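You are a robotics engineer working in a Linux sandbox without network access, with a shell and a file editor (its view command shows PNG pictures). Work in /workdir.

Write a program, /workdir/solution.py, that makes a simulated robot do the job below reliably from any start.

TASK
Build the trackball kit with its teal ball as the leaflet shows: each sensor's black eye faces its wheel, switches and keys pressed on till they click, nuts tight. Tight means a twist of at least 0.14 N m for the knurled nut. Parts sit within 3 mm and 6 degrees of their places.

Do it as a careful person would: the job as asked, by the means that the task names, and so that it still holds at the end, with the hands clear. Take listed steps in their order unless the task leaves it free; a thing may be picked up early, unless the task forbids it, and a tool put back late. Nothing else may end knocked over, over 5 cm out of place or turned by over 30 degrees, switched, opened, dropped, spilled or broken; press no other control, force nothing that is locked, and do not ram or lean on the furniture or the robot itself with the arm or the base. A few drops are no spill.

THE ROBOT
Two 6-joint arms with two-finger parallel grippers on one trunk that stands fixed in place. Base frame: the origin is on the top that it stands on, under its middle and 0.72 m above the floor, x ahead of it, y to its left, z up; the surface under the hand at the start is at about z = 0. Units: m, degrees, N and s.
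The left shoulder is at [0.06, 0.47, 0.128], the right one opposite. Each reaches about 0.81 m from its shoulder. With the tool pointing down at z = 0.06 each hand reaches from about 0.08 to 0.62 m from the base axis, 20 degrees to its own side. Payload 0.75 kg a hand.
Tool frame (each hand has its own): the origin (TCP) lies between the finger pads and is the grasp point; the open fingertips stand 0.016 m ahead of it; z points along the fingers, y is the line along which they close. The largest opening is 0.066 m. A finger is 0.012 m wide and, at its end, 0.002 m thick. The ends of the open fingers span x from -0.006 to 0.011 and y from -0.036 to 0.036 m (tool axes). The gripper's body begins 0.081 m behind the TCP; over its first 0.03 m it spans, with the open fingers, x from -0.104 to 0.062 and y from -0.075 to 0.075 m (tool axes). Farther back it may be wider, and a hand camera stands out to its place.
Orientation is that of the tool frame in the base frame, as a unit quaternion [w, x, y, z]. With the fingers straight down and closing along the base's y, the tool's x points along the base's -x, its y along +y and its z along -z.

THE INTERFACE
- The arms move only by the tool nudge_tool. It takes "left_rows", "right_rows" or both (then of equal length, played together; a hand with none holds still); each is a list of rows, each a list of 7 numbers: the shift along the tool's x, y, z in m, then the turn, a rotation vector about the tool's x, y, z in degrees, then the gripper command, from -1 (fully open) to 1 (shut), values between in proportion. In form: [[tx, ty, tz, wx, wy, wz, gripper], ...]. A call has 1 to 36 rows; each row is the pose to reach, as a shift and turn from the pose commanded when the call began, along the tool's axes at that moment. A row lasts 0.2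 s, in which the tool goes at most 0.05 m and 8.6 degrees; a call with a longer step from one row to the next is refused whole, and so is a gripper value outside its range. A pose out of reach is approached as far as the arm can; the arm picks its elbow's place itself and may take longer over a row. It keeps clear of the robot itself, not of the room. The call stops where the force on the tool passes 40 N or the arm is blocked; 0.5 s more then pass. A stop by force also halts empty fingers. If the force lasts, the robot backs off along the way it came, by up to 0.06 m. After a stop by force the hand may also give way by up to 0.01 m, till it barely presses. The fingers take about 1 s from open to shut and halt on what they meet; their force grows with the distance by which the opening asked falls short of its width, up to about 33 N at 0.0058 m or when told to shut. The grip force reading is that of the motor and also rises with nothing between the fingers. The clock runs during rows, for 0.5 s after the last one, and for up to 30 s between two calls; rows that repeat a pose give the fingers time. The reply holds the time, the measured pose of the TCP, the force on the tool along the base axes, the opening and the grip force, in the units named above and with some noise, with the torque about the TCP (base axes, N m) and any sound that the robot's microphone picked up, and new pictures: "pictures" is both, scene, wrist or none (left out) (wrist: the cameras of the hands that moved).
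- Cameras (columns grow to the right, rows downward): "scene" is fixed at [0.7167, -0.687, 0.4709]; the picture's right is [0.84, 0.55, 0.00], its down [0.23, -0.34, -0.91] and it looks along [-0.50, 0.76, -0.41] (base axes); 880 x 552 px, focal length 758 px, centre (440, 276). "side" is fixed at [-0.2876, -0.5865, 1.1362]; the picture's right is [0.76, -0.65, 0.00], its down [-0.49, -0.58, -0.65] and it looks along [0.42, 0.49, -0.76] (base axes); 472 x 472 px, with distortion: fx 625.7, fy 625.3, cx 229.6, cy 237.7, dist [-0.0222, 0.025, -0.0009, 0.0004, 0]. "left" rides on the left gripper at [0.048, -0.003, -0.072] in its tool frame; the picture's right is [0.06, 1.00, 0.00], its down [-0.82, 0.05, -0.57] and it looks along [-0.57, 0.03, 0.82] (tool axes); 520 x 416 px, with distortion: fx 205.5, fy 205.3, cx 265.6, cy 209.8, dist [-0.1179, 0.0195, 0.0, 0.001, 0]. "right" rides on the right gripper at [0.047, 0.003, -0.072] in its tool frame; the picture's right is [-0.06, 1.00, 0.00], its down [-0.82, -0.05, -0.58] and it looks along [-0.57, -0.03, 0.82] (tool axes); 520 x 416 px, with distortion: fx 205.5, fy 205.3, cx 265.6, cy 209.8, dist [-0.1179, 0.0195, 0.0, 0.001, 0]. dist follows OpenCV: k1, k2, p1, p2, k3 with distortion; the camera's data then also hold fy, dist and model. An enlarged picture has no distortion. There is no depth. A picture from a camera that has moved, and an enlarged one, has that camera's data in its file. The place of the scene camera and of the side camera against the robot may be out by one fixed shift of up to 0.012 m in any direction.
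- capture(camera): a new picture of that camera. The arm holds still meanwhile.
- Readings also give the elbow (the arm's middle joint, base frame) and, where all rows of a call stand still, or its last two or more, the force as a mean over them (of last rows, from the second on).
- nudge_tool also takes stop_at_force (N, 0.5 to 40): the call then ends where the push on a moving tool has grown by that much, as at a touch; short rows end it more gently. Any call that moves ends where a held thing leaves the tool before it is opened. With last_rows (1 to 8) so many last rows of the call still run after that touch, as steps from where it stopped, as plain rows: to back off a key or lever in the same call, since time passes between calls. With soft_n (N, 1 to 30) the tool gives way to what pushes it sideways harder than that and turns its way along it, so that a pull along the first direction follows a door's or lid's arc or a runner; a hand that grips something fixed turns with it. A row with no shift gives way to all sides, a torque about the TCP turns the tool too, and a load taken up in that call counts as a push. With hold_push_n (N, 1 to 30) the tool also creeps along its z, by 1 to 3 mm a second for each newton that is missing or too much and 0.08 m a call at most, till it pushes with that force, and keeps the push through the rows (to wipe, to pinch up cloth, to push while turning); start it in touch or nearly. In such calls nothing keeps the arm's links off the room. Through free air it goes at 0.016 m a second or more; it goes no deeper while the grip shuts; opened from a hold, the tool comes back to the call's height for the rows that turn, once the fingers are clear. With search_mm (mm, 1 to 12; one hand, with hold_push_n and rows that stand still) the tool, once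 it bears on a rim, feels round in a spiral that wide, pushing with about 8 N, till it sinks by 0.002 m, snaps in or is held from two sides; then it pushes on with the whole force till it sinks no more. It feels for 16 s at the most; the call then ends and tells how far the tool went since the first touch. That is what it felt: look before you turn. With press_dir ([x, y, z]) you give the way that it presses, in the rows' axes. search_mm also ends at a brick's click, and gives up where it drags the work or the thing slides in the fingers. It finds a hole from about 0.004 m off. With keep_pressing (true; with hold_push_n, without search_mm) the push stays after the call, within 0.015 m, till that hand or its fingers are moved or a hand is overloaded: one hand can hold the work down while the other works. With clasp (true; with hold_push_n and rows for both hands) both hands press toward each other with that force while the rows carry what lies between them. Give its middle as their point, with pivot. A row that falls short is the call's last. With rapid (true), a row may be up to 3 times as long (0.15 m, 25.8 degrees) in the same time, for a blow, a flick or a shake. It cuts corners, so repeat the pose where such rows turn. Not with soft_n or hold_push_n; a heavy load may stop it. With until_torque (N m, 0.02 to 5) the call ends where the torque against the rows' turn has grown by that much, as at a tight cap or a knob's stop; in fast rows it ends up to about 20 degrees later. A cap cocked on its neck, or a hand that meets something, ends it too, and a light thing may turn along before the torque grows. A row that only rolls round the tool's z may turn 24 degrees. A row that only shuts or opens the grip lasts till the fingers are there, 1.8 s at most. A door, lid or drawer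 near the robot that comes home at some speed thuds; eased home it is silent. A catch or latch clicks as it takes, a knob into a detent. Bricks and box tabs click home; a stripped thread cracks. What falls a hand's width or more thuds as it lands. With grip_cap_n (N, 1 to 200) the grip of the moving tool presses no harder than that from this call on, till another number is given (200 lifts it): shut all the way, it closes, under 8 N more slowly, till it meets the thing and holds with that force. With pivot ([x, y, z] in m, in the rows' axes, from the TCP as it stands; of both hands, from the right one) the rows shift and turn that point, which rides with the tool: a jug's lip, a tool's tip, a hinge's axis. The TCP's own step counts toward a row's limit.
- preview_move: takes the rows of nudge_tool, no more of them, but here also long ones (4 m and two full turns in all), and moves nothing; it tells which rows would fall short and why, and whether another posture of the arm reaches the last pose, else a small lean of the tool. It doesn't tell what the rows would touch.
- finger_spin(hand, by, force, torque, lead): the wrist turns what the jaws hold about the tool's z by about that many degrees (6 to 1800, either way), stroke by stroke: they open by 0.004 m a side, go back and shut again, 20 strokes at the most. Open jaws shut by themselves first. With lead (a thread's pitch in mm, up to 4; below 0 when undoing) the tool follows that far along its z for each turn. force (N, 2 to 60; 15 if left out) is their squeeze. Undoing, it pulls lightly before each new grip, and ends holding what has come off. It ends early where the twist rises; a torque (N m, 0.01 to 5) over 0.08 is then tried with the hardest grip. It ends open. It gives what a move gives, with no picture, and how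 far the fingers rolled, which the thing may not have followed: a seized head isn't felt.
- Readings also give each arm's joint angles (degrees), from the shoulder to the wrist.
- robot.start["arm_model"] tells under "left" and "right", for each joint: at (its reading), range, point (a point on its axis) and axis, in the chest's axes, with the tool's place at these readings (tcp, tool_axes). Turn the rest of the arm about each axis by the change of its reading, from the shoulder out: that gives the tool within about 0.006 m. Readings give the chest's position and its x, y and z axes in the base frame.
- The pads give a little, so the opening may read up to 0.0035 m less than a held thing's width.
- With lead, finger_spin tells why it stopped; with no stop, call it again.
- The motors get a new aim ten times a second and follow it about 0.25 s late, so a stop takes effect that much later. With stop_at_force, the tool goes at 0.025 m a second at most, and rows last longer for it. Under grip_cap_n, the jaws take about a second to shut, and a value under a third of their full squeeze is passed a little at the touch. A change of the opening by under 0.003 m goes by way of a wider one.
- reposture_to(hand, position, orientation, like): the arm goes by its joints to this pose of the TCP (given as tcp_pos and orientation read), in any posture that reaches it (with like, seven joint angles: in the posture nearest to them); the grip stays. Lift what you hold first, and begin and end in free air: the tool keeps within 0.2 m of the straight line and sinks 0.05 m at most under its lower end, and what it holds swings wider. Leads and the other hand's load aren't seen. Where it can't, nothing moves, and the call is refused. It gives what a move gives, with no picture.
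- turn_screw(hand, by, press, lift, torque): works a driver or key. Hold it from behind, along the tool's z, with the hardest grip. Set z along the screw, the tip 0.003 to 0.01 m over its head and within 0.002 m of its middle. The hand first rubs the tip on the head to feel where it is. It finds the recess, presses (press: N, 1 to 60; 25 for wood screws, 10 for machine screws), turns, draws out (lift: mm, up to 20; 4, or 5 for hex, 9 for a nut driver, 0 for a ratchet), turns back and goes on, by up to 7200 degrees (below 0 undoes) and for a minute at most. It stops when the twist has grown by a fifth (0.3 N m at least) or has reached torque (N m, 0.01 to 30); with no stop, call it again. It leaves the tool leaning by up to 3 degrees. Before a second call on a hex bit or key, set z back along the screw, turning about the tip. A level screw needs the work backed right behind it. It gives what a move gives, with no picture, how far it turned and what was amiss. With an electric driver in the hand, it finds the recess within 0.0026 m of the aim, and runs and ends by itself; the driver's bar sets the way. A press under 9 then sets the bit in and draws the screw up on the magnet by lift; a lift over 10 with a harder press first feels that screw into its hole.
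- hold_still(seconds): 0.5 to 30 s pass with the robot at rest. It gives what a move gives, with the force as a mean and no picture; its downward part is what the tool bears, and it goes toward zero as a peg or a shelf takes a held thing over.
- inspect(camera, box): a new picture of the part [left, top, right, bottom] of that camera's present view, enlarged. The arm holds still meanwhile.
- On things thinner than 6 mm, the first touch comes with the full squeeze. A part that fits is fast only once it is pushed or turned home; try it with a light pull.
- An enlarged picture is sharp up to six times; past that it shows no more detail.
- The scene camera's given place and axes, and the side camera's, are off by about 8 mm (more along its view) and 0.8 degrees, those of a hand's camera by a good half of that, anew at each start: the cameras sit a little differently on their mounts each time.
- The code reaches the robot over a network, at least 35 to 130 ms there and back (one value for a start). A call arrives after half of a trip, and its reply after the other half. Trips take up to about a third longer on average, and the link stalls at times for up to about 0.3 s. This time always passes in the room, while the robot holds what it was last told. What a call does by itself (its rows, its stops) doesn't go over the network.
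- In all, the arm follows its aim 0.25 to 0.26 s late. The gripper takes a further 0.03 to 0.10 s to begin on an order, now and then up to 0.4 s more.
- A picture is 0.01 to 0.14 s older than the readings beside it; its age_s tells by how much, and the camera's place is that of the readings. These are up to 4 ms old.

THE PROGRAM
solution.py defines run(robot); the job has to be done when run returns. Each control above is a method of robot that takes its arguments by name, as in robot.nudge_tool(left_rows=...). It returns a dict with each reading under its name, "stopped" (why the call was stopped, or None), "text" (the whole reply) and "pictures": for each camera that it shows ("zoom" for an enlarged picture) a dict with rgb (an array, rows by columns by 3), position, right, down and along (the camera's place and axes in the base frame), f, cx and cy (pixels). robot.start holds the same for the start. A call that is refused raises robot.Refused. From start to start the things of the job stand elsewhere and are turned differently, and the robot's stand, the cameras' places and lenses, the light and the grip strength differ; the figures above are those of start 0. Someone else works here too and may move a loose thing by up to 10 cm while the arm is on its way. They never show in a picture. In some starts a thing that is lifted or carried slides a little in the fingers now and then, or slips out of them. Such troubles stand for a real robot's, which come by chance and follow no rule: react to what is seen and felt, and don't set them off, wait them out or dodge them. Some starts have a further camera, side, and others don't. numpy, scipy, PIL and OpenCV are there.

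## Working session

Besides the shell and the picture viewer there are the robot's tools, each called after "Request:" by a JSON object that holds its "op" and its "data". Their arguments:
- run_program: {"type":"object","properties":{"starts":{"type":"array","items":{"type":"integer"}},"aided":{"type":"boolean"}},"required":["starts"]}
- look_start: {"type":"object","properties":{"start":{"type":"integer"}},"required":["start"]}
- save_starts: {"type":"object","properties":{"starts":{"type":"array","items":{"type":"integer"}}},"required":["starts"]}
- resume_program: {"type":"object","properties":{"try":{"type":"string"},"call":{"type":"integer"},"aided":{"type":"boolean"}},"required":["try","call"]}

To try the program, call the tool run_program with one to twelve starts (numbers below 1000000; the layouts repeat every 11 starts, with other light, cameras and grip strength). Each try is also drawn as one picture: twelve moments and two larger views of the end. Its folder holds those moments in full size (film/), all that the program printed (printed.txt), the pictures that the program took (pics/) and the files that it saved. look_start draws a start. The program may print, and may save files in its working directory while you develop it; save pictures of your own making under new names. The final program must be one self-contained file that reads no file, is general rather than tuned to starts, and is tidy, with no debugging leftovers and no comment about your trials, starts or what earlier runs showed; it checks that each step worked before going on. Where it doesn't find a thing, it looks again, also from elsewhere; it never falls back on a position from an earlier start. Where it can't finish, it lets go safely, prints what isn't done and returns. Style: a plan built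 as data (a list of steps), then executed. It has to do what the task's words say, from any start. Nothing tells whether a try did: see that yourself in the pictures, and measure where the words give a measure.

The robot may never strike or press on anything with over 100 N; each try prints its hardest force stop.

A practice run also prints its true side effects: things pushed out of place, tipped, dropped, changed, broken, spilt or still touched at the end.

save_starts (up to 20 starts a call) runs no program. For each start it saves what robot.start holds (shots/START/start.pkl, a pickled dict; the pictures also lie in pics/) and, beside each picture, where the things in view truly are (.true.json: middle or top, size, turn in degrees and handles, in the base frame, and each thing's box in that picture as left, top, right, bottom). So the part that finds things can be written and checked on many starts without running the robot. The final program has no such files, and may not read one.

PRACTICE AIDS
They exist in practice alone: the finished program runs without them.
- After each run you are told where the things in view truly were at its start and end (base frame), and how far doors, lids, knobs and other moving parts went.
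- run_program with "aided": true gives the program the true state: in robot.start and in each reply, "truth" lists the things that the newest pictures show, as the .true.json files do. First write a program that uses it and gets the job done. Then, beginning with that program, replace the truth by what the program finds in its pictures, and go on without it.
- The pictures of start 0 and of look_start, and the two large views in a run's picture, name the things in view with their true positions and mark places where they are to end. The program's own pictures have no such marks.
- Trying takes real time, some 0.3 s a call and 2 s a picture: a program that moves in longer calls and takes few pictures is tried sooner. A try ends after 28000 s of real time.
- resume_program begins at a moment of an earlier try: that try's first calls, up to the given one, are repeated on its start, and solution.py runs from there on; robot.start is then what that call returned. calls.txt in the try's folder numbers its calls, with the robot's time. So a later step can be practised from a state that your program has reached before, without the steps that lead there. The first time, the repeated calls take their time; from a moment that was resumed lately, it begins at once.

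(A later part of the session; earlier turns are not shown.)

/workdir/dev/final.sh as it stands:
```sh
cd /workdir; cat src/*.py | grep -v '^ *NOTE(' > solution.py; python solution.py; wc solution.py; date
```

```bash
cd /workdir; cat src/g* src/h*
```

```text
# ---------------------------------------------------------------- recognising things

TABLE_TONE = np.float32([0, 0.085, 0.26])
ANY_HUE, ANY = (-90, 270), (-9, 9)
GLARE = ((84, 125), (0.12, 0.75), (0.1, 9))  # warm paints in the sun, where red and green run into the camera's limit
PAINTS = {  # ranges of hue, of vividness, and of lightness against the table; gloss makes a paint pale
    "red": [((0, 46), (0.38, 9), ANY), ((-15, 30), (0.22, 9), (0.1, 9))],
    "orange": [((50, 70), (0.62, 9), ANY), ((70, 84), (0.5, 9), (0, 9)), GLARE],
    "yellow": [((73, 100), (0.5, 9), ANY), GLARE],
    "green": [((120, 191), (0.17, 9), ANY)],
    "teal": [((185, 217), (0.25, 9), ANY)],
    "blue": [((212, 255), (0.25, 9), ANY)],
    "cork": [((52, 69), (0.34, 0.66), (-0.2, 9))],
    "tan": [((52, 88), (0.18, 0.7), ANY), GLARE],
    "wood": [((30, 72), (0.2, 0.7), ANY), GLARE],
    "walnut": [((-90, 65), ANY, (-9, 0.1)), (ANY_HUE, (0, 0.25), ANY)],
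    "steel": [(ANY_HUE, (0, 0.33), ANY)],
    "black": [(ANY_HUE, (0, 0.25), (-9, -0.3))],
    "white": [(ANY_HUE, (0, 0.25), (-0.3, 9))],
}
SHARPNESS = {"faint": 0.016, "busy": 0.025, "sharp": 0.036}
FLAT_PAINTS = ("slate", "wood", "walnut")  # of broad faces that other things may lie on


@dataclass(eq=False)
class Thing:
    kind: Kind
    pose: np.ndarray
    likeness: float = 0.0  # by edges and paints
    quality: float = 0.0  # by edges alone

    @property
    def shape(self):
        return self.kind.shape.at(self.pose)

    @property
    def middle(self):
        return carry(self.pose, self.kind.middle)


def disc(radius):
    return cv2.getStructuringElement(cv2.MORPH_ELLIPSE, (2 * radius + 1, 2 * radius + 1))


@functools.lru_cache(maxsize=1)
def colours(photo, table_tone):
    """Hue, vividness and lightness, with the colour cast taken out by the table's known tone."""
    light, a, b = cv2.split(cv2.GaussianBlur(tones(photo), (0, 0), 0.8) + (TABLE_TONE - np.float32(table_tone)))
    return (np.degrees(np.arctan2(b, a)) + 90) % 360 - 90, np.hypot(a, b), light


def paint_mask(view, paint):
    """Where the picture has that paint, or edges of that sharpness in any colour."""
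    if paint in SHARPNESS:
        detail = ((tones(view.photo) - cv2.GaussianBlur(tones(view.photo), (0, 0), 1.3)) ** 2).sum(2)
        return cv2.GaussianBlur(detail, (0, 0), 1.2) > SHARPNESS[paint] ** 2
    values = colours(view.photo, tuple(view.arm.table_tone))
    return np.any([np.all([(low <= value) & (value < high) for value, (low, high) in zip(values, ranges)], axis=0)
                   for ranges in PAINTS[paint]], axis=0)


def paint_agreement(view, shape, blockers):
    """The share of the shape's paints that the picture has in the right places; glare counts little against it."""
    outline = view.project(shape.corners())
    pixels = np.stack(np.meshgrid(*np.linspace(outline.min(0), outline.max(0), 40).T), -1).reshape(-1, 2)
    pixels = pixels[view.shows(pixels)]
    _, which = (shape + blockers + view.fingers).first_hit(view.eye, view.rays(pixels))
    _, vividness, lightness = colours(view.photo, tuple(view.arm.table_tone))
    shares, weights = [0.9], [0.01]
    for paint in {solid[3] for solid in shape.solids} & set(PAINTS):
        own = np.isin(which, [k for k, solid in enumerate(shape.solids) if solid[3] == paint])
        if own.any():
            places = tuple(np.int32(pixels[own]).T[::-1])
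            agrees, glares = paint_mask(view, paint)[places], (lightness[places] > 0.1) & (vividness[places] < 0.5)
            shares.append(np.average(agrees, weights=np.where(glares & ~agrees, 0.15, 1)))
            weights.append(np.sqrt(own.sum()))
    return float(np.average(shares, weights=weights))


def judge(view, kind, fit, blockers, odds=1.0):
    """Weigh a fit by its paints, the less so the better its edges, unless only paint tells the kind."""
    if fit.samples <= 30:
        return Thing(kind, fit.pose, 0.0, fit.quality)
    agreement = paint_agreement(view, kind.shape.at(fit.pose), blockers)
    if not kind.by_paint:
        agreement += (1 - agreement) * np.clip(1.5 * (fit.all_round - 0.45), 0, 1)
    return Thing(kind, fit.pose, odds * fit.all_round * agreement, fit.quality)


def level_under(spot, shape):
    """The height of the broad face, or else of the table, that lies under a spot."""
    return max([0.0] + [corners[:, 2].max() for corners, normals, limits, paint in shape.solids if paint in FLAT_PAINTS
                        and (normals @ np.r_[spot[:2], corners[:, 2].mean()] < limits).all()])


def recognise(view, kind, spot, reach, blockers):
    """The thing that lies within reach of the spot in the way that edges and paints speak for most."""
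    scale = view.focal / length(spot - view.eye)
    cell = int(np.clip(kind.radius * scale / 20, 3, 8))
    level, things = level_under(spot, blockers), []
    for rest in kind.rests:
        period = 360 / kind.fold if abs(rest[2, 2]) > 0.999 else 360
        guesses = []
        for yaw in np.arange(0, period, min(10, period / 3)):
            pose = shift(z=level) @ spin(z=yaw) @ rest
            middle = carry(pose, kind.middle)
            pose = shift(*(view.on_level(view.project(spot), middle[2]) - middle)) @ pose
            guesses.append(slide(view, kind.shape, pose, reach * scale, cell=cell))
        for _, pose in sorted(guesses, key=lambda guess: -guess[0])[:4]:
            if reach > 30:
                _, pose = slide(view, kind.shape, pose, 25 * scale, cell=cell)
            fit = refine([(view, kind.shape, blockers)], pose, spread(10, 10, 5, 1, 1, 10),
                         blurs=(1.3 * cell, 3, 1.6, 1.1))
            in_sight = fit.samples / (len(edge_samples(view, kind.shape.at(fit.pose), Shape())[0]) + 1)
            odds = min(1.0, 1.6 * in_sight) * (1.0 if rest is kind.rests[0] else 0.8)
            things.append(judge(view, kind, fit, blockers, odds))
    return max(things, key=lambda thing: thing.likeness)


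# ---------------------------------------------------------------- what is known of the table

MAP_CORNER, MAP_SIZE = np.array([-150, -750]), (1000, 1500)  # maps have a cell for each millimetre
TRUNK = rod(50, 0, 45, "fixed") + rod(30, 0, 115, "fixed") + prism(span(-140, 20, -20, 20), 0, 400, "fixed")
ARM_FOOT = rod(112, 0, 40, "fixed") + box(204, 176, 0, 92, "fixed") + rod(75, 0, 170, "fixed")
WINDOWSILL = prism(span(682, 840, -740, 740), 170, 205, "fixed")


def cells(points):
    return np.clip(np.round(points[..., :2] - MAP_CORNER), 0, np.array(MAP_SIZE) - 1).astype(np.int32)


def silhouette(view, solids):
    mask = np.zeros(view.size[::-1], np.uint8)
    for corners, *_ in solids:
        if carry(inverse(view.camera), corners)[:, 2].min() > 1:
            cv2.fillConvexPoly(mask, cv2.convexHull(np.int32(np.round(view.project(corners)))), 1)
    return mask


def unexplained(views, paint, known):
    """A map of where the views have a paint that the known solids do not account for."""
    chart = np.zeros(MAP_SIZE[::-1], np.uint8)
    for view in views:
        flat = silhouette(view, [solid for solid in known.solids if solid[3] in FLAT_PAINTS])
        others = silhouette(view, [solid for solid in (known + view.fingers).solids if solid[3] not in FLAT_PAINTS])
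        covered = cv2.dilate(others | (flat - cv2.erode(flat, disc(16))), disc(7))
        corners = np.float32([[0, 0], [1, 0], [1, 1], [0, 1]] * view.size)
        warp = cv2.getPerspectiveTransform(corners, np.float32(view.on_level(corners, 12)[:, :2] - MAP_CORNER))
        mask = np.uint8(paint_mask(view, paint) & (covered == 0))
        chart |= cv2.warpPerspective(mask, warp, MAP_SIZE, flags=cv2.INTER_NEAREST)
    return chart


def patches(chart, gap):
    """The middle and radius of each patch of a map, gaps up to twice gap being bridged."""
    outlines, _ = cv2.findContours(cv2.dilate(chart, disc(gap)), cv2.RETR_LIST, cv2.CHAIN_APPROX_SIMPLE)
    circles = [cv2.minEnclosingCircle(outline) for outline in outlines if cv2.contourArea(outline, True) < 0]
    return [(np.r_[middle + MAP_CORNER, 12], radius - gap) for middle, radius in circles]


class Bench:
    """The kit as far as it is built, the loose things, and the heights of all that is unknown."""

    def __init__(self, arms):
        self.fixtures = TRUNK + WINDOWSILL + join(ARM_FOOT.at(shift(*arm.links.shoulder[:2])) for arm in arms)
        self.base = None
        self.kit = BASE
        self.loose = []
        self.lost = []  # things to look for near their last places
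        self.mistakes = []  # sightings that a closer look did not bear out
        self.misgrips = []  # poses of the hand in which a grip has failed
        self.clutter = np.zeros(MAP_SIZE[::-1], np.float32)

    def shape(self, without=None):
        kit = Shape() if self.base is None else self.kit.at(self.base)
        things = join(thing.shape for thing in self.loose if thing is not without)
        return (self.fixtures + kit + things).only_solids()

    def around(self, spot, without=None):
        """The solids near a spot."""
        return Shape((), [solid for solid in self.shape(without).solids if solid[3] != "fixed"
                          and length(np.clip(spot, solid[0].min(0), solid[0].max(0)) - spot) < 70])

    def discard(self, thing):
        if thing in self.loose:
            self.loose.remove(thing)
            self.lost.append(thing)
            self.mistakes.append(thing)

    def refuted(self, thing):
        return sum(other.kind is thing.kind and length(other.middle - thing.middle) < 12 for other in self.mistakes) > 1

    def chart_clutter(self, views):
        """Take what the views leave unexplained for heaps, the higher the broader they are."""
        busy = cv2.morphologyEx(unexplained(views, "sharp", self.shape()), cv2.MORPH_CLOSE, disc(3))
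        _, labels, stats, _ = cv2.connectedComponentsWithStats(busy)
        busy[(stats[:, cv2.CC_STAT_AREA] < 150)[labels]] = 0
        heaps = cv2.morphologyEx(busy, cv2.MORPH_CLOSE, disc(25))
        self.clutter = heaps * np.minimum(22 + 2 * cv2.distanceTransform(heaps, cv2.DIST_L2, 3), 300)


# ---------------------------------------------------------------- looking over the table

LANE_X, LANE_Z = 300.0, 200.0
STATIONS = {"left": (470, 335, 200, 70), "right": (-420, -275, -130)}
VANTAGES = ((0, 0), (50, -60), (-50, 40))  # successive sweeps are shifted ahead and outward by these
CALIBRATION_VIEWS = ((-90, 120, 0), (-45, 190, 12), (0, 100, 15), (45, 170, -8), (90, 110, 8), (135, 130, 0))
NEARBY = 160.0
RECOGNISED, SURE = 0.25, 0.36  # the least likeness of a find, and of one that ends the search


def on_table(spot):
    return 0 < spot[0] < 680 and abs(spot[1]) < 570


class Scout:
    """Finds things with the hand cameras, from a lane high above the table."""

    def __init__(self, arms, bench):
        self.arms, self.bench = arms, bench
        self.views, self.near = [], None
        self.vantages = itertools.cycle(VANTAGES)

    def station(self, arm, y, x=LANE_X):
        """The pose over the lane at y that is nearest to x."""
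        poses = [shift(place, y, LANE_Z) @ spin(z=90 * arm.sign) @ DOWN
                 for place in np.linspace(np.clip(x, LANE_X - 100, LANE_X + 100), LANE_X, 6)]
        return next((pose for pose in poses if arm.leeway(pose) > 10), poses[-1])

    def enter_lane(self, arm, y, x=LANE_X):
        target = self.station(arm, y, x)
        if np.abs(twist_between(arm.pose, target) / spread(25, 25, 25, 10, 10, 10)).max() > 1:
            rise = max(0.0, 140 - arm.pose[2, 3])
            arm.move(*([shift(z=rise) @ arm.pose] if rise else []), target)

    def make_way(self, for_arm=None):
        for arm in self.arms:
            if arm is not for_arm:
                self.enter_lane(arm, STATIONS[arm.side][0])

    def sweep(self, near=None):
        """Take pictures of the whole table or the part near a spot, from other places than the last time."""
        self.views, self.near, (ahead, outward) = [], near, next(self.vantages)
        for arm in self.arms:
            views = []
            for y in np.add(STATIONS[arm.side], arm.sign * outward):
                if near is None or abs(y - near[1]) < NEARBY:
                    self.make_way(arm)
                    arm.grip = -1.0
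                    self.enter_lane(arm, y, LANE_X + ahead)
                    views += [arm.snap([left, 0, left + 250, 200]) for left in (30, 250)]
            if near is None:
                arm.table_tone = np.median([tones(view.photo)[:330:4, ::4].copy() for view in views], axis=(0, 1, 2))
            self.views += views

    def close_ups(self, leads):
        """An enlarged picture for each lead of a spot and its radius."""
        pictures = {}
        for index in sorted(range(len(leads)), key=lambda k: leads[k][0][1]):
            spot, radius = leads[index][:2]
            arm = self.arms[0 if spot[1] > 0 else 1]
            self.make_way(arm)
            self.enter_lane(arm, spot[1] + arm.sign * 35, spot[0])
            pictures[index] = arm.look(spot, radius + 20)
        return [pictures[index] for index in range(len(leads))]

    def search(self, wanted, cue=None):
        """Sightings of the wanted kinds, the best first, from leads in the last sweep by their paints or the cue."""
        views, known = [view.arm.framed(view) for view in self.views], self.bench.shape()
        leads = []
        for paint in sorted({cue or kind.cue for kind in wanted}):
            for spot, radius in patches(unexplained(views, paint, known), 22 if paint == "blue" else 3):
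                kinds = [kind for kind in dict.fromkeys(wanted)
                         if paint == (cue or kind.cue) and 0.3 * kind.radius < radius < 1.3 * kind.radius + 15]
                if kinds and on_table(spot) and (self.near is None or length((spot - self.near)[:2]) < NEARBY):
                    leads.append((spot, max(radius, *(kind.radius for kind in kinds)), kinds, radius))
        sightings = []
        for view, (spot, _, kinds, radius) in sorted(zip(self.close_ups(leads), leads), key=lambda x: -x[1][1]):
            near = [thing.shape for thing in sightings if length(thing.middle - spot) < 70]
            blockers = self.bench.around(spot) + join(near).only_solids()
            found = [recognise(view, kind, spot, 10 + abs(kind.radius - radius), blockers) for kind in kinds]
            NOTE("lead", spot, radius, [(t.kind.name, t.likeness, t.pose) for t in found], view.call)
            thing = max(found, key=lambda thing: thing.likeness)
            if thing.likeness > RECOGNISED and on_table(thing.middle) and not self.bench.refuted(thing):
                sink = thing.shape.corners()[:, 2].min() - level_under(thing.middle, blockers)
                ray = thing.middle - view.eye
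                thing.pose = shift(*-sink * ray / ray[2]) @ thing.pose
                sightings.append(thing)
        return sorted(sightings, key=lambda thing: -thing.likeness)

    def accept(self, sightings, wanted, least):
        for thing in sorted(sightings, key=lambda thing: -thing.likeness):
            twin = any(other.kind is thing.kind and length(other.middle - thing.middle) < thing.kind.radius
                       for other in self.bench.loose)
            if thing.likeness > least and thing.kind in self.missing(wanted) and not twin:
                self.bench.loose.append(thing)

    def missing(self, wanted):
        wanted = list(wanted)
        for thing in self.bench.loose:
            if thing.kind in wanted:
                wanted.remove(thing.kind)
        return wanted

    def take_stock(self, wanted):
        """Find the wanted kinds anew in the last sweep, beginning with those on the rack."""
        self.bench.loose = []
        for rack in self.search([RACKS])[:1]:
            racked = [Thing(kind, rack.pose @ place) for kind, place in RACKED if kind in wanted]
            self.bench.loose.append(rack)
            for thing, view in zip(racked, self.close_ups([(thing.middle, thing.kind.radius) for thing in racked])):
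                blockers = rack.shape.only_solids()
                fit = track(view, thing.kind.shape, thing.pose, spread(3, 3, 2, 1, 1, 2), blockers)
                thing = judge(view, thing.kind, fit, blockers)
                NOTE("racked", thing.kind.name, thing.likeness)
                if thing.likeness > RECOGNISED:
                    self.bench.loose.append(thing)
        self.add_missing(wanted)
        self.bench.chart_clutter([view.arm.framed(view) for view in self.views])

    def add_missing(self, wanted):
        """Look for what is missing by its paint, then by its edges; a doubtful find will do for the first kind only."""
        sightings = self.search([kind for kind in self.missing(wanted) if kind.cue in PAINTS])
        self.accept(sightings, wanted, SURE)
        for cue in ("busy", "faint"):
            sightings += self.search(self.missing(wanted), cue)
            self.accept(sightings, wanted, SURE)
        self.accept(sightings, wanted[:1], RECOGNISED)

    def locate(self, wanted):
        """See to it that the first of the wanted kinds is known: look where things were lost, then everywhere."""
        while self.bench.lost:
            thing = self.bench.lost.pop()
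            self.sweep(thing.middle)
            self.add_missing([kind for kind in wanted if kind is thing.kind])
        if self.missing(wanted[:1]):
            self.follow_base()
            self.sweep()
            self.take_stock(wanted)
            NOTE('loose',[(t.kind.name,t.likeness,t.pose) for t in self.bench.loose])

    def find_base(self):
        self.bench.base = None
        for _ in range(2):
            self.sweep()
            for thing in self.search([BASES]):
                self.bench.base = levelled(thing.pose)
                return
        raise Setback("the base was not found")

    def follow_base(self):
        """Find the kit, as far as it is built, in the neighbourhood of its last place."""
        kind = Kind("kit", self.bench.kit, "blue")
        for reach in (130, 20):
            spot = carry(self.bench.base, kind.middle)
            [view] = self.close_ups([(spot, kind.radius + reach)])
            thing = recognise(view, kind, spot, reach, Shape())
            NOTE("info", "follow", thing.likeness, twist_between(self.bench.base, thing.pose))
            if thing.likeness > RECOGNISED:
                self.bench.base = levelled(thing.pose)

    def calibrate(self):
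        """Learn each camera's place from the fingers, and each arm's offsets from views of the base."""
        for arm in self.arms:
            self.enter_lane(arm, arm.sign * 400)
        for arm in self.arms:
            views = []
            for opening in (6, 30, FULL_OPENING):
                arm.set_opening(opening)
                views.append(arm.snap([170, 120, 370, 280]))
            set_mount(arm, views)
        self.find_base()
        views = []
        for arm in self.arms:
            self.make_way(arm)
            spot = carry(self.bench.base, [0, -25, 20])
            outward = spot - arm.links.shoulder
            bearing = spin(z=np.degrees(np.arctan2(outward[1], outward[0])))
            for roll, distance, lean in CALIBRATION_VIEWS:
                for extra in range(0, 40, 5):
                    target = (shift(*spot) @ bearing @ spin(y=-lean - extra) @ spin(z=arm.sign * roll) @ DOWN
                              @ shift(-25, 0, -distance))
                    if arm.leeway(target) > 8:
                        arm.move(target)
                        views.append(arm.look(spot, 95))
                        break
        for deviation in (spread(20, 20, 10, 3, 3, 4), spread(4, 4, 4, 1, 1, 1)):
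            placed = [view.arm.framed(view) for view in views]
            fits = [track(view, BASE, self.bench.base, deviation) for view in placed]
            fits = [refine([(view, BASE, Shape())], fit.pose, spread(20, 20, 20, 5, 5, 5), blurs=(1.6, 1.1))
                    for view, fit in zip(placed, fits)]
            sightings = [(view, fit) for view, fit in zip(placed, fits) if fit.quality > WELL_SEEN]
            if any(sum(view.arm is arm for view, _ in sightings) < 2 for arm in self.arms):
                raise Setback("the base was not seen well enough to calibrate the arms")
            self.bench.base = adjust_arms(self.arms, sightings, self.bench.base)
            NOTE("calib", [fit.quality for fit in fits], self.bench.base, [(a.offsets, a.stand, a.mount, a.table_tone) for a in self.arms], [twist_between(self.bench.base, v.arm.framed(v).camera @ inverse(v.camera) @ f.pose) for v, f in sightings], [v.call for v in views])
```

```bash
cd /workdir; cat src/i*
```

```text
# ---------------------------------------------------------------- choosing holds and routes

GAPS = (2.5, 4.5, 7.0)  # room beside a thing that the fingers may open to
RELAY_COST = 9.0  # of setting a thing down to take it anew, in the units of a hold's cost
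RELAY_SPOTS = ((190, 0), (250, 60), (250, -60), (330, 200), (330, -200))


def fill(shape, counts):
    """Points throughout a shape whose solids have eight corners."""
    u, v, w = (part.ravel() for part in np.meshgrid(*(np.linspace(0, 1, count) for count in counts)))
    face = np.array([u * v, (1 - u) * v, (1 - u) * (1 - v), u * (1 - v)])
    return np.vstack([np.vstack([face * (1 - w), face * w]).T @ corners for corners, *_ in shape.solids])


def tip_points(opening):
    return fill(Shape((), finger_shape(opening).solids[::4]), (5, 3, 7))


def shank_points(opening):
    return fill(Shape((), finger_shape(opening).solids[1::4]), (7, 4, 6))


HAND_POINTS = fill(join(prism(span(*extent[:4]), *extent[4:], "robot") for extent in (
    (-27, 31, -64, 64, -81, -44), (-17, 17, -75, 75, -110, -81), (35, 62, -22, 22, -95, -70),
    (-104, -30, -22, 22, -150, -95), (-35, 35, -35, 35, -230, -110))), (6, 11, 3))


class Relief:
    """The height of everything on the table: exact for the fingertips, and ever wider for the rest of the hand."""

    def __init__(self, shape, clutter, padding=8):
        self.exact = np.zeros_like(clutter)
        for corners, *_ in sorted(shape.solids, key=lambda solid: solid[0][:, 2].max()):
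            cv2.fillConvexPoly(self.exact, cv2.convexHull(cells(corners)), float(corners[:, 2].max()))
        self.widened = cv2.dilate(self.exact, disc(3))
        self.padded = cv2.dilate(self.exact, disc(padding)) + 6
        self.clutter = clutter

    @staticmethod
    def headroom(heights, poses, points):
        """For each pose, the least height of the points over the map."""
        placings = (carry(pose, points) for pose in poses)
        return np.array([(placed[:, 2] - heights.T[tuple(cells(placed).T)]).min() for placed in placings])

    def room(self, tools, width):
        """For each tool pose: the widest free gap beside a thing of that width, and a cost for what is near."""
        gaps, cost = np.zeros(len(tools)), 12.0 * (self.headroom(self.clutter, tools, HAND_POINTS) < 15)
        free = np.flatnonzero(self.headroom(self.padded, tools, HAND_POINTS) > 0)
        cost[free] += 3.0 * (self.headroom(self.widened, tools[free], shank_points(width)) < 1)
        for gap in GAPS:
            points = np.vstack([tip_points(width + 2 * gap), shank_points(width + 2 * gap)])
            free = free[self.headroom(self.exact, tools[free], points) > 1]
            gaps[free] = gap
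            cost[free] += 4.0 * (self.headroom(self.clutter, tools[free], points) < 0)
        return gaps, np.where(gaps > 0, cost + 0.15 * (GAPS[-1] - gaps) ** 2, np.inf)


@dataclass
class Stay:
    """A thing at one pose. For each arm and hold: the cost, the best symmetry, and the gap that is free."""
    pose: np.ndarray
    where: str
    cost: np.ndarray
    symmetry: np.ndarray
    gap: np.ndarray


def assess(arms, relief, kind, pose, where, steepest=50.0, lean_cost=1.0, shunned=()):
    tools = pose @ kind.symmetries[:, None] @ kind.grips
    lean = np.degrees(np.arccos(np.clip(-tools[..., 2, 2], -1, 1)))
    cost, gaps = np.full((len(arms), *lean.shape), np.inf), np.zeros(lean.shape)
    upright = (lean < steepest) & (np.abs(tools[..., 2, 1]) < 0.3)
    for arm, own in zip(arms, cost):
        if upright.any():
            leeway = np.minimum(arm.leeway(tools[upright]), arm.leeway(shift(z=45) @ tools[upright]))
            twist = np.abs(arm.angles_for(tools[upright])[:, [3, 5]]) @ [0.5, 0.25]
            own[upright] = np.where(leeway > 3, 40 / (np.abs(leeway) + 4) + twist, np.inf)
    for width in np.unique(kind.widths):
        chosen = np.isfinite(cost).any(0) & (kind.widths == width)
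        gaps[chosen], crowding = relief.room(tools[chosen], width)
        cost[:, chosen] += crowding + lean_cost * (lean[chosen] / 15) ** 1.3
    for tool in shunned:
        cost += RELAY_COST * (np.abs(tools - tool) < [0.3, 0.3, 0.3, 30]).all((-1, -2))
    best = cost.argmin(1)
    return Stay(pose, where, cost.min(1), best, gaps[best, np.arange(len(kind.grips))])


@dataclass
class Route:
    """How to take a thing and where to put it: on its "seat" or, to take it anew, in a "slot" or on the "table"."""
    arm: Arm
    grip: np.ndarray
    width: float
    gaps: tuple
    target: np.ndarray
    end: str
    cost: float


def free_spots(relief, kind, wishes):
    """For each wished place on the table, a roomy one near it."""
    space = cv2.distanceTransform(np.uint8(relief.exact + relief.clutter == 0), cv2.DIST_L2, 3)
    places = np.argwhere(space > kind.radius + 12)
    roominess = np.minimum(space[tuple(places.T)], kind.radius + 55)
    places = places[:, ::-1] + MAP_CORNER
    return sorted({tuple(places[(np.linalg.norm(places - wish, axis=1) - 2 * roominess).argmin()]) for wish in wishes})


def table_stays(arms, bench, thing):
    """The thing set down on some free places, in every steady way and as it lies now."""
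    kind, relief, stays = thing.kind, Relief(bench.shape(without=thing), bench.clutter, padding=15), []
    present = min(kind.rests, key=lambda rest: length((rest - thing.pose)[2, :3]))
    rests = [rest for index, rest in enumerate(kind.rests) if index < kind.steady or rest is present]
    for spot, rest in itertools.product(free_spots(relief, kind, RELAY_SPOTS), rests):
        upright = rest[2, 2] > 0.999
        steepest = 20 if upright and kind is SENSORS else 50  # a leaning hand would topple a standing sensor
        stays += [assess(arms, relief, kind, shift(*spot) @ spin(z=yaw) @ rest, "table", steepest)
                  for yaw in np.arange(0, 360 / kind.fold if upright else 360, 30)]
    return stays


def kit_stay(arms, bench, thing, step, end, turn=0):
    seat = bench.base @ shift(z=step.drop) @ step.seat @ spin(z=turn)
    relief = Relief(bench.shape(without=thing) + thing.kind.shape.at(seat), bench.clutter)
    return assess(arms, relief, thing.kind, seat, end, step.steepest, lean_cost=6.0)


def plan_route(arms, bench, thing, step):
    """The first leg of the cheapest way to the step's seat, with the thing put down between if need be."""
    kind = thing.kind
    raised = shift(z=max(0.0, 0.5 - thing.shape.corners()[:, 2].min())) @ thing.pose
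    here = assess(arms, Relief(bench.shape(), bench.clutter), kind, raised, "start", shunned=bench.misgrips)
    goal = kit_stay(arms, bench, thing, step, "seat")
    stays, onward = [goal], goal.cost[None]
    if (here.cost + goal.cost).min() > RELAY_COST + 5:
        stays += table_stays(arms, bench, thing)
        stays += [kit_stay(arms, bench, thing, later, "slot", turn)
                  for later in PLAN[PLAN.index(step):] if later.kind is SENSORS for turn in (0, 180)]
        costs = np.array([stay.cost for stay in stays[1:]])
        for _ in range(4):
            remaining = RELAY_COST + (costs + onward.min(0)).min((1, 2), keepdims=True)
            onward = np.concatenate([goal.cost[None], costs + remaining])
    total = here.cost + onward
    index, *hold = np.unravel_index(total.argmin(), total.shape)
    hold, there = tuple(hold), stays[index]
    first, second = kind.symmetries[here.symmetry[hold]], kind.symmetries[there.symmetry[hold]]
    return Route(arms[hold[0]], first @ kind.grips[hold[1]], kind.widths[hold[1]], (here.gap[hold], there.gap[hold]),
                 there.pose @ second @ inverse(first), there.where, total.min())
```

```bash
cd /workdir; cat src/j*
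```

```text
# ---------------------------------------------------------------- building

CONFIRMED, PLAIN = 0.42, 0.6  # the least quality of a fit at close range, and of one that needs no paint
ATTEMPTS = 5
ASIDES = ((0, 0), (0, 0), (0.9, 0), (-0.9, 0), (0, 0.9), (0, -0.9))  # a part that won't go in is offered off centre
TALLEST_PART = 52.0  # hands cross above this everywhere, since loose things may have been moved
NUT_WIDTH = 20.0
STROKE = 130.0  # a nut is turned from this angle of the wrist on one side to the same on the other
TIGHT_TWIST, AMPLE_TWIST = 0.19, 0.27  # N m; a tight nut takes 0.14, the rest allows for the reading's noise


@dataclass
class Load:
    """A thing in the fingers, with its pose in the tool's frame."""
    thing: Thing
    route: Route
    in_hand: np.ndarray
    width: float
    quality: float = 0.75

    def tool_for(self, pose):
        return pose @ inverse(self.in_hand)


class Builder:
    def __init__(self, robot):
        self.robot = robot
        self.sounds = []  # heard during the present step
        self.arms = [Arm(robot, side, self.sounds) for side in ("left", "right")]
        self.bench = Bench(self.arms)
        self.scout = Scout(self.arms, self.bench)
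        self.arm, self.load = self.arms[0], None
        self.remaining = list(PLAN)
        self.seat = None  # of the present step's part, once it sits there

    def travel(self, target):
        """Rise, cross over everything on the way, and come down on the target."""
        arm, start = self.arm, self.arm.pose
        self.scout.make_way(arm)
        relief = Relief(self.bench.shape(), self.bench.clutter)
        heights = np.maximum(np.maximum(relief.padded, relief.clutter), TALLEST_PART)
        points = np.vstack([HAND_POINTS, fill(finger_shape(arm.width), (3, 2, 3))])
        if self.load:
            points = np.vstack([points, carry(self.load.in_hand, self.load.thing.kind.shape.corners())])
        inward = [shift(np.clip(LANE_X - pose[0, 3], -80, 100)) @ pose for pose in (start, target)]
        ways = []
        for way in ([], inward[:1], inward[1:], inward):
            way = [start, *way, target]
            poses = np.vstack([arm.links.between(a, b, np.linspace(0, 1, 20)) for a, b in itertools.pairwise(way)])
            level = (poses[:, 2, 3] - relief.headroom(heights, poses, points)).max() + 12
            if all(arm.leeway(pose) > 0 for pose in way[1:-1]):
                ways.append((level + 25 * len(way), min(level, LANE_Z), way))
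        _, level, way = min(ways, key=lambda option: option[0])
        way = [shift(z=max(0.0, level - pose[2, 3])) @ pose for pose in way]
        arm.move(*way, target)

    def measure(self, thing, deviation, afresh=False):
        """Bring the thing's pose up to date from a close look; give how far it changed."""
        kind, before = thing.kind, thing.pose
        view = self.arm.look(thing.middle, kind.radius + 2.5 * deviation[0] + 3)
        blockers = self.bench.around(thing.middle, without=thing)
        found = judge(view, kind, track(view, kind.shape, thing.pose, deviation, blockers), blockers)
        if afresh:
            other = recognise(view, kind, thing.middle, 20, blockers)
            found = other if other.likeness > found.likeness + 0.05 else found
        NOTE("measure", kind.name, found.likeness, found.pose, twist_between(before, found.pose), found.quality)
        if found.quality < (CONFIRMED if found.likeness > 0.7 * RECOGNISED else PLAIN):
            self.bench.discard(thing)
            raise Setback(f"the {kind.name} is not where it was seen")
        thing.pose = found.pose
        return np.linalg.norm(carry(thing.pose, kind.hull) - carry(before, kind.hull), axis=1).max()

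    def hover(self, thing, route, height):
        """The route's hold on the thing, raised until the fingertips are that high above it."""
        tool = thing.pose @ route.grip
        return shift(z=thing.shape.corners()[:, 2].max() + height - carry(tool, TIPS)[2]) @ tool

    def approach(self, step):
        """Bring a hand over the handiest part for the step; give the part and its route."""
        self.scout.locate([later.kind for later in self.remaining])
        for _ in range(3):
            things = [thing for thing in self.bench.loose if thing.kind is step.kind]
            if not things:
                raise Setback(f"no {step.kind.name} was found")
            astray = [thing for thing in things if length((thing.pose - self.bench.base @ step.seat)[:3, 3]) < 25]
            options = [(thing, plan_route(self.arms, self.bench, thing, step)) for thing in astray or things]
            thing, route = min(options, key=lambda option: option[1].cost)
            if not np.isfinite(route.cost):
                self.bench.discard(thing)
                raise Setback(f"no hand can get hold of the {step.kind.name}")
            NOTE("route", step.name, route.arm.side, route.cost, route.width, route.gaps, route.end=="seat", route.grip, route.target)
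            self.arm = route.arm
            self.arm.set_opening(route.width + 2 * route.gaps[0])
            self.travel(self.hover(thing, route, 25 + 0.6 * thing.kind.radius))
            if self.measure(thing, spread(6, 6, 3, 1, 1, 5), afresh=True) < 12:
                return thing, route
        raise Setback(f"the {step.kind.name} does not stay in one place")

    def pick(self, thing, route):
        arm = self.arm
        arm.move(self.hover(thing, route, 8))
        self.measure(thing, spread(2, 2, 2, 0.7, 0.7, 2))
        arm.lower(shift(z=3) @ thing.pose @ route.grip)
        self.measure(thing, spread(1.5, 1.5, 1, 0.5, 0.5, 2))
        arm.lower(thing.pose @ route.grip)
        NOTE("grasp", twist_between(thing.pose @ route.grip, arm.pose), inverse(arm.pose) @ thing.pose)
        arm.relax()
        arm.set_opening(0)
        NOTE("shut", arm.width, route.width, arm.reply[arm.side + "_gripper_force"])
        if not -5 < arm.width - route.width < 2.5:
            self.bench.misgrips.append(thing.pose @ route.grip)
            raise Setback(f"the fingers did not close on the {thing.kind.name}")
        self.load = Load(thing, route, inverse(route.grip), arm.width)
        self.bench.loose.remove(thing)
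        arm.move(shift(z=18) @ arm.pose, pace=5)
        self.check_hold()
        if thing.kind.axle and self.drags_forks():
            self.sink(thing.pose)
            self.let_go()
            raise Setback(f"the fingers caught a fork beside the {thing.kind.name}")

    def drags_forks(self):
        self.measure_load()
        pose = self.arm.pose @ self.load.in_hand
        sight = self.arm.look(pose[:3, 3], 30), IDLER_FORKS, self.load.thing.kind.shape.at(pose).only_solids()
        NOTE("info", "forks", 100 * refine([sight], pose, spread(1, 1, 1, 5, 5, 2)).quality)
        return refine([sight], pose, spread(1, 1, 1, 5, 5, 2)).quality > CONFIRMED + 0.05

    def holds_load(self):
        return self.arm.width > self.load.width - 4

    def check_hold(self):
        if not self.holds_load():
            raise Setback(f"the {self.load.thing.kind.name} slipped out of the fingers")

    def measure_load(self):
        """Bring the pose in the hand up to date."""
        self.check_hold()
        arm, load, kind = self.arm, self.load, self.load.thing.kind
        view = arm.look(carry(arm.pose @ load.in_hand, kind.middle), kind.radius + 8)
        view = view.placed(arm.mount, finger_shape(arm.width).only_solids())
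        fit = track(view, kind.shape, load.in_hand, spread(1.5, 0.7, 1.2, 3, 4, 2), level=False)
        if fit.quality < load.quality - 0.08:
            pivot = shift(PAD, 0, FINGERTIP - 3)
            guesses = [pivot @ spin(y=swing) @ inverse(pivot) @ load.in_hand for swing in range(-36, 37, 9)]
            fits = [track(view, kind.shape, guess, spread(4, 0.7, 3, 3, 5, 2), level=False) for guess in guesses]
            fit = max([fit] + [other for other in fits if other.quality > fit.quality + 0.06], key=lambda f: f.quality)
        NOTE("load", kind.name, fit.quality, arm.pose @ fit.pose, twist_between(inverse(load.route.grip), fit.pose))
        if fit.quality < CONFIRMED:
            raise Setback(f"the {kind.name} is not seen well in the fingers")
        load.in_hand, load.quality = fit.pose, fit.quality

    def measure_kit(self, spot, kit_pose, deviation, blockers=None):
        """The kit's pose as this hand sees it from here, best known near the spot."""
        arm = self.arm
        view = arm.look(spot, max(60, self.remaining[0].kind.radius + 20))
        blockers = blockers or self.load.thing.kind.shape.at(arm.pose @ self.load.in_hand)
        centre = frame(kit_pose, spot)
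        fit = track(view, self.bench.kit.at(inverse(centre) @ kit_pose), centre, deviation, blockers.only_solids())
        NOTE("kit", fit.quality, fit.pose @ inverse(centre) @ kit_pose, twist_between(centre, fit.pose), len(PLAN) - len(self.remaining))
        if fit.quality < CONFIRMED:
            raise Setback("the base is not where it was seen")
        return fit.pose @ inverse(centre) @ kit_pose

    def sink(self, target, firmest=2.0, beyond=3.0):
        """Lower the load until it rests on something, at most a little beyond the target."""
        arm, tool, push = self.arm, self.load.tool_for(target), 0.0
        while push <= firmest and (left := arm.pose[2, 3] - tool[2, 3]) > -beyond and self.holds_load():
            sunk = arm.steer(tool, min(2.5, left + beyond + 1), self.load.in_hand[:3, 3], push=push, free=False)
            push = push + 2 if sunk < 0.8 else max(push - 2, 0) if sunk > 3.5 else push
            NOTE("sink", push, twist_between(target, arm.pose @ self.load.in_hand))

    def let_go(self):
        arm, load = self.arm, self.load
        arm.relax(keep=0.6 if self.latched() else -0.3)
        load.thing.pose, self.load = arm.pose @ load.in_hand, None
        self.bench.loose.append(load.thing)
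        arm.set_opening(load.route.width + 2 * load.route.gaps[1])
        arm.move(self.hover(load.thing, load.route, 8), pace=6)

    def set_down(self, target):
        self.travel(self.load.tool_for(shift(z=20) @ target))
        self.check_hold()
        self.arm.move(self.load.tool_for(shift(z=9) @ target))
        self.sink(target)
        self.let_go()

    def insert(self, step, seat):
        """Line the load up over its seat by sight and lower it in; give the kit's pose as seen from here."""
        arm, load, kit_pose = self.arm, self.load, self.bench.base
        self.travel(load.tool_for(shift(z=step.entry + 25) @ kit_pose @ seat))
        self.measure_load()
        kit_pose = self.measure_kit((kit_pose @ seat)[:3, 3], kit_pose, spread(3, 3, 1.5, 0.5, 0.5, 1.5))
        for aside in ASIDES:
            if arm.leeway(load.tool_for(shift(z=step.drop) @ kit_pose @ seat)) < -2:
                raise Setback(f"the {step.name} has turned too far in the fingers")
            arm.move(load.tool_for(shift(z=step.entry + 14) @ kit_pose @ seat))
            arm.lower(load.tool_for(shift(z=step.entry + 6) @ kit_pose @ seat), load.in_hand[:3, 3])
            self.measure_load()
            kit_pose = self.measure_kit((kit_pose @ seat)[:3, 3], kit_pose, spread(1, 1, 1, 0.4, 0.4, 0.7))
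            target = shift(*aside, step.drop) @ kit_pose @ seat
            if step.kind is BALLS:
                arm.lower(load.tool_for(target))
                return kit_pose
            self.sink(target, firmest=4, beyond=1.3)
            if not self.holds_load():
                return kit_pose
            self.measure_load()
            NOTE("info", "left", self.height_over(target), "".join(self.sounds))
            if step.finish == "click" and self.height_over(target) < step.entry - 2.5:
                self.press(load.tool_for(target), load.in_hand[:3, 3])
            if not self.is_home(target):
                arm.relax()
            if self.is_home(target):
                return kit_pose
            arm.move(shift(z=step.entry + 5 - self.height_over(target)) @ arm.pose, pace=5)
        raise Setback(f"the {step.name} does not go in")

    def height_over(self, target):
        return self.arm.pose[2, 3] - self.load.tool_for(target)[2, 3]

    def is_home(self, target):
        return self.height_over(target) < 2.5 or self.latched()

    def latched(self):
        heard = " ".join(self.sounds)
        return heard.rfind("snap") > heard.rfind("pop")

    def press(self, tool, point):
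        """Press down with a point of the tool, ever harder until a click is heard, and once more after that."""
        for force in (7, 10, 14):
            home = self.latched()
            self.arm.steer(tool, 2.0, point, push=force, free=False)
            NOTE("press", force, shift(*(self.arm.pose - tool)[:3, 3]), self.arm.reply["text"])
            if home:
                break

    def press_on_top(self, thing):
        """Press a thing that is no longer held with the tips of the shut fingers."""
        arm, opening = self.arm, self.arm.width
        top = np.r_[thing.middle[:2], thing.shape.corners()[:, 2].max()]
        tool = shift(*(top - carry(arm.pose, TIPS))) @ arm.pose
        arm.set_opening(0)
        arm.lower(shift(z=1.5) @ tool)
        self.press(tool, TIPS)
        arm.move(shift(z=8) @ tool, pace=5)
        arm.set_opening(opening)

    def round_nut(self, nut):
        """The hand upright over the nut, with its present roll and the fingertips low on the knurl."""
        arm = self.arm
        angles = arm.angles_for(shift(*nut.pose[:3, 3]) @ DOWN @ shift(z=-FINGERTIP - 3))
        return arm.pose_at(np.r_[angles[:5], arm.angles[5]])

    def wrench(self, friction):
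        """Turn the held nut on by degrees, until it resists amply or the fingers slip; give the greatest twist."""
        arm, start, twists = self.arm, self.arm.pose, [0.0]
        while (len(twists) < 12 and max(twists) < AMPLE_TWIST and arm.width > NUT_WIDTH - 2
               and length((arm.pose - start)[:2, 3]) < 2):
            twists.append(arm.inch() - friction)
        NOTE("info", "wrench", 100 * friction, 100 * np.array(twists), "w", arm.width, (arm.pose - start)[:3, 3])
        return max(twists)

    def tighten(self, nut):
        """Screw the nut down in strokes, each lined up by sight, until it has resisted amply or twice enough."""
        arm = self.arm
        arm.set_opening(NUT_WIDTH + 14)
        self.travel(shift(z=22) @ self.round_nut(nut))
        friction = np.mean([arm.inch() for _ in range(5)][1:])
        self.measure(nut, spread(3, 3, 2, 0.5, 0.5, 5))
        arm.lower(self.round_nut(nut))
        arm.roll_freely(STROKE)
        twists = [0.0]
        for _ in range(24):
            self.measure(nut, spread(2, 2, 1.5, 0.5, 0.5, 5))
            arm.drive([self.round_nut(nut)], rest=True)
            arm.set_opening(0)
            NOTE("info", "stroke", carry(inverse(arm.pose), nut.pose[:3, 3]), "w", arm.width)
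            if abs(arm.width - NUT_WIDTH) > 2:
                raise Setback("the fingers did not close on the nut")
            arm.drive([arm.pose], push=2, free=False)
            resisted = arm.roll(np.degrees(arm.angles[5]) + STROKE, pace=11, until_torque=0.1)["stopped"]
            NOTE("info", "to", np.degrees(arm.angles[5]), carry(inverse(arm.pose), nut.pose[:3, 3]), "w", arm.width)
            twists.append(self.wrench(friction) if resisted else 0.0)
            arm.relax()
            arm.set_opening(NUT_WIDTH + 14)
            arm.drive([self.round_nut(nut)], rest=True)
            arm.roll_freely(STROKE)
            if twists[-1] > AMPLE_TWIST or sorted(twists)[-2] > TIGHT_TWIST:
                arm.move(shift(z=20) @ arm.pose, pace=6)
                return
        raise Setback("the nut does not get tight")

    def faces_away(self, sensor):
        view, blockers = self.arm.look(sensor.middle, 25), self.bench.around(sensor.middle, without=sensor)
        right, wrong = (paint_agreement(view, SENSOR.at(sensor.pose @ spin(z=turn)), blockers) for turn in (0, 180))
        return wrong > right + 0.1

    def check_seat(self, thing, step, seat, kit_pose):
        thing.pose = kit_pose @ seat
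        self.arm.move(shift(z=10 + 0.4 * thing.kind.radius) @ self.arm.pose)
        kit_pose = self.measure_kit(thing.pose[:3, 3], kit_pose, spread(2, 2, 1, 0.4, 0.4, 2), thing.shape)
        self.bench.base = levelled(kit_pose)
        thing.pose = kit_pose @ seat
        self.measure(thing, spread(2, 2, 1, 3, 3, 3))
        NOTE("seated", step.name, twist_between(seat, inverse(kit_pose) @ thing.pose))
        offsets = carry(thing.pose, thing.kind.hull) - carry(kit_pose @ seat, thing.kind.hull)
        if offsets[:, 2].max() > step.slack or length(offsets.mean(0)[:2]) > 4:
            raise Setback(f"the {step.name} does not sit in its place")
        if step.kind is SENSORS and self.faces_away(thing):
            thing.pose = thing.pose @ spin(z=180)
            raise Setback(f"the {step.name} faces away from its wheel")
        if step.finish == "click" and not self.latched():
            raise Setback(f"the {step.name} has not clicked home")

    def place(self, step):
        """Bring a part to the step's seat; give the seat as the part came to be turned in it."""
        for _ in range(5):
            thing, route = self.approach(step)
            self.pick(thing, route)
            if route.end == "table":
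                self.measure_load()
                self.set_down(route.target)
                continue
            seat = shift(z=-step.drop) @ inverse(self.bench.base) @ route.target
            kit_pose = self.insert(step, seat)
            self.let_go()
            if route.end == "seat":
                if step.finish == "click" and not self.latched():
                    self.press_on_top(thing)
                self.check_seat(thing, step, seat, kit_pose)
                self.bench.loose.remove(thing)
                return seat
        raise Setback(f"the {step.name} could not be turned the right way")

    def carry_out(self, step):
        seat = self.seat = self.place(step) if self.seat is None else self.seat
        if step.finish == "tighten":
            nut, seat = Thing(step.kind, self.bench.base @ seat), shift(z=-THREAD) @ seat
            self.tighten(nut)
            dragged = shift(*(nut.pose - self.bench.base @ seat)[:2, 3]) @ self.bench.base
            self.check_seat(nut, step, seat, dragged)
        self.bench.kit += step.kind.shape.at(seat)
        self.seat = None
        self.sounds.clear()

    def recover(self):
        """Get the hand clear, see where the kit stands, and set any load down on a free place of the table."""
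        arm = self.arm
        if self.load:
            arm.set_opening(0)
            self.load.width = arm.width
            if arm.width < 1:
                self.bench.lost.append(Thing(self.load.thing.kind, arm.pose))
                self.load = None
        else:
            arm.set_opening(arm.width + 8)
        arm.move(shift(z=np.clip(130 - arm.pose[2, 3], 0, 30)) @ arm.pose, pace=6)
        if self.bench.base is not None:
            self.scout.follow_base()
        if self.load:
            thing = self.load.thing
            [spot] = free_spots(Relief(self.bench.shape(), self.bench.clutter), thing.kind, [thing.middle[:2]])
            self.set_down(shift(*(spot - thing.middle[:2]), -thing.shape.corners()[:, 2].min()) @ thing.pose)

    def attempt(self, action):
        try:
            action()
        except (Setback, self.robot.Refused) as setback:
            print(f"setback: {setback}")
            NOTE("setback", str(setback))
            return False
        return True

    def persist(self, action):
        """Try an action until it works, a few times at most, with the hands cleared after each failure."""
        for _ in range(ATTEMPTS):
            if self.attempt(action):
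                return True
            if not any(self.attempt(self.recover) for _ in range(3)):
                break
        return False

    def survey(self):
        self.scout.calibrate()
        self.scout.take_stock([step.kind for step in self.remaining])
        NOTE('loose',[(t.kind.name,t.likeness,t.pose) for t in self.bench.loose]); cv2.imwrite('clutter.png',np.uint8(np.clip(self.bench.clutter*2,0,255)))

    def build(self):
        """Carry out the plan's steps in their order; give those that are left undone."""
        if self.persist(self.survey):
            while self.remaining and self.persist(lambda: self.carry_out(self.remaining[0])):
                self.remaining.pop(0)
        self.attempt(self.scout.make_way)
        return self.remaining


def run(robot):
    undone = Builder(robot).build()
    print("not done: " + ", ".join(step.name for step in undone) if undone else "the trackball is built")
```

```bash
cd /workdir; cp -r src old/src_034; sh dev/final.sh; grep -n "NOTE\|imwrite\|open(" solution.py; awk 'length>120' solution.py | wc -l; python3 -m pyflakes solution.py 2>&1 | head; cat dev/rec.py; cat dev/smoke.py | head -60
```

```text
 1863 10751 92102 solution.py
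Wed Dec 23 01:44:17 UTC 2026
0
python3.13: No module named pyflakes


import pickle, time, traceback
class Recorder:
    def __init__(s,robot): s._r=robot; s.start=robot.start; s.Refused=robot.Refused; s.log=[]; s.notes=[]
    def __getattr__(s,name):
        def call(**kw):
            r=getattr(s._r,name)(**kw)
            s.log.append((name,kw,{k:(v if k!='pictures' else {c:{a:b for a,b in p.items() if a!='rgb'} for c,p in v.items()}) for k,v in r.items()}))
            return r
        return call
    def note(s,*a): s.notes.append((len(s.log),)+a)
def NOTE(*a): REC.note(*a)
_vi=View.__init__
def _vinit(s,*a): _vi(s,*a);s.call=len(REC.log)-1
View.__init__=_vinit
_run=run
def run(robot):
    global REC
    REC=Recorder(robot);t0=time.process_time()
    try: _run(REC)
    except Exception: print(traceback.format_exc()[-250:])
    finally:
        st={k:(v if k!='pictures' else {c:{a:b for a,b in p.items() if a!='rgb'} for c,p in v.items()}) for k,v in robot.start.items()}
        import resource;REC.note('cpu',round(time.process_time()-t0),resource.getrusage(0).ru_maxrss//1024)
        pickle.dump((st,REC.log,REC.notes),open('log.pkl','wb'))
# runs the builder against a kinematic mock with faked vision and random mishaps, to catch slips in the code
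import lib,random,io,contextlib,collections
from pl import *
seed=int(sys.argv[1]);rnd=random.Random(seed);P=float(sys.argv[2]) if len(sys.argv)>2 else .02
st=loadrun(f'011_start{100+seed%11}')[1]
for h in('left','right'): st['pictures'][h]['rgb']=np.zeros((416,520,3),np.uint8)
class Mock:
    class Refused(Exception): pass
    def __init__(s):
        s.start=st;s.r=dict(st);s.L={h:Arm(s,h,[]) for h in('left','right')};s.C={h:a.links.pose(a.angles+a.lead) for h,a in s.L.items()};s.n=0
    def nudge_tool(s,**kw):
        h='left' if 'left_rows' in kw else 'right';rows=np.array(kw[h+'_rows']);assert 1<=len(rows)<=36 and np.isfinite(rows).all();s.n+=1
        F=[np.eye(4)]+[frame(rotation(np.radians(r[3:6])),r[:3]*1e3) for r in rows]
        for a,b in itertools.pairwise(F):
            t=twist_between(a,b);assert length(t[:3])<50 and np.degrees(length(t[3:]))<(24 if length(t[:5])<1e-6 else 8.6),t
        s.C[h]=s.C[h]@F[-1];L=s.L[h].links;q=L.solve(s.C[h]);T=L.pose(q-L.sag(q));r=s.r=dict(s.r);x,y,z,w=Rotation.from_matrix(T[:3,:3]).as_quat()
        r[h+'_tcp_pos']=T[:3,3]/1e3;r[h+'_orientation']=[w,x,y,z];wd=(1-rows[-1,6])*33
        r[h+'_gripper_width']=(wd if wd>0 else W[0]-1*(W[0]!=22)-2*(W[0]==22) if rnd.random()>P/10 else 0)/1e3;r['heard']='snap' if rnd.random()<.03 else ''
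        r['stopped']='torque' if 'until_torque' in kw and rnd.random()<.6 else None;r[h+'_ft_torque']=[0,0,.4*(wd==0)*rnd.random()];r['text']=''
        return r
    def inspect(s,camera,box): return {'pictures':{'zoom':dict(rgb=np.zeros((52,65,3),np.uint8),f=50,cx=32,cy=26)}}
W=[0];B=Builder(Mock());tb=truth_bench(st)[1];tb.loose.append(Thing(KINDS['yellow key'],shift(200,-300)))
def ff(pose,shape=None): return Fit(pose,.9 if rnd.random()>(.7 if shape is IDLER_FORKS else P) else .1,.8,100)
lib.track=lambda v,sh,pose,*a,**k:ff(pose);lib.refine=lambda s,pose,*a,**k:ff(pose,s[0][1]);lib.paint_agreement=lambda *a:.9
lib.recognise=lambda v,k,*a:Thing(k,np.eye(4))
_pr=lib.plan_route
def pr(*a):
    r=_pr(*a);W[0]=r.width
    if r.cost==np.inf: print(a[3].name,a[2].middle,[(t.kind.name,t.middle.round()) for t in a[1].loose],file=sys.stderr)
    return r
lib.plan_route=pr
for a in B.arms: a.table_tone=np.zeros(3)
def survey(): B.bench.base=tb.base;B.bench.loose=list(tb.loose)
B.survey=survey;home=[(t.kind,t.pose) for t in tb.loose];_s=B.scout.search
B.scout.search=lambda w,cue=None:_s(w,cue)+[Thing(k,p,.8) for k,p in home if k in w]
o=io.StringIO()
with contextlib.redirect_stdout(o): left=B.build()
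print(seed,B.robot.n,'left',len(left),[l[9:45] for l in o.getvalue().split('\n')][:14])
```

```bash
cd /workdir/dev; cat nutstat.py; cat rp.py; ls ../runs | tail -14
```

```text
from lib import *
for run in sorted(r for a in sys.argv[1:] for r in glob.glob(f'/workdir/runs/{a}_*')):
    d,st,log,notes=loadrun(run);o=''
    for n in notes:
        if n[1]=='route' and 'nut' in n[2]: o+=f'\n   {n[3][0]} '
        if n[1]=='info' and n[2]=='stroke': o+=f'{n[3][2]:.0f} '
        if n[1]=='info' and n[2]=='wrench': o+=f'[f{n[3]:.0f}: '+' '.join(f'{x:.0f}' for x in n[4][1:])+'] '
    print(run[-3:],o)
# runs the present code against a recorded try for as long as the calls keep in step
from lib import *
View.call=0
class End(BaseException): pass
class Tape:
    class Refused(Exception): pass
    def __init__(s,run):
        d,s.start,s.log,_=loadrun(run);s.F=runpics(d,s.log);s.i=0
        for h in('left','right'): s.start['pictures'][h]['rgb']=np.zeros((416,520,3),np.uint8)
    def __getattr__(s,name):
        def call(**kw):
            same=lambda l:l[0]==name and set(l[1])==set(kw) and l[1].get('camera')==kw.get('camera')
            if s.i>=len(s.log): raise End
            if not same(s.log[s.i]):
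                if name=='nudge_tool' and s.log[s.i][0]=='inspect':
                    s.extra=s.__dict__.get('extra',0)+1
                    if s.extra>60: raise End
                    return next(l[2] for l in s.log[s.i::-1] if l[0]==name)
                j=next((j for j in range(s.i,min(s.i+6,len(s.log))) if same(s.log[j])),None)
                if j is None: raise End
                s.i=j
            r=s.log[s.i][2];s.i+=1
            return {**r,'pictures':{'zoom':getpic(s.log,s.F,s.i-1)}} if name=='inspect' else r
        return call
for run in sys.argv[1:]:
    t=Tape(run);B=Builder(t)
    try: B.build()
    except End: pass
    print(run,'calls',t.i,'of',len(t.log),'steps left',len(B.remaining),'loose',len(B.bench.loose))
031_start277
032_start0
033_start277
034_start286
034_start287
034_start288
034_start289
034_start290
034_start291
034_start292
034_start293
034_start294
034_start295
034_start296
```

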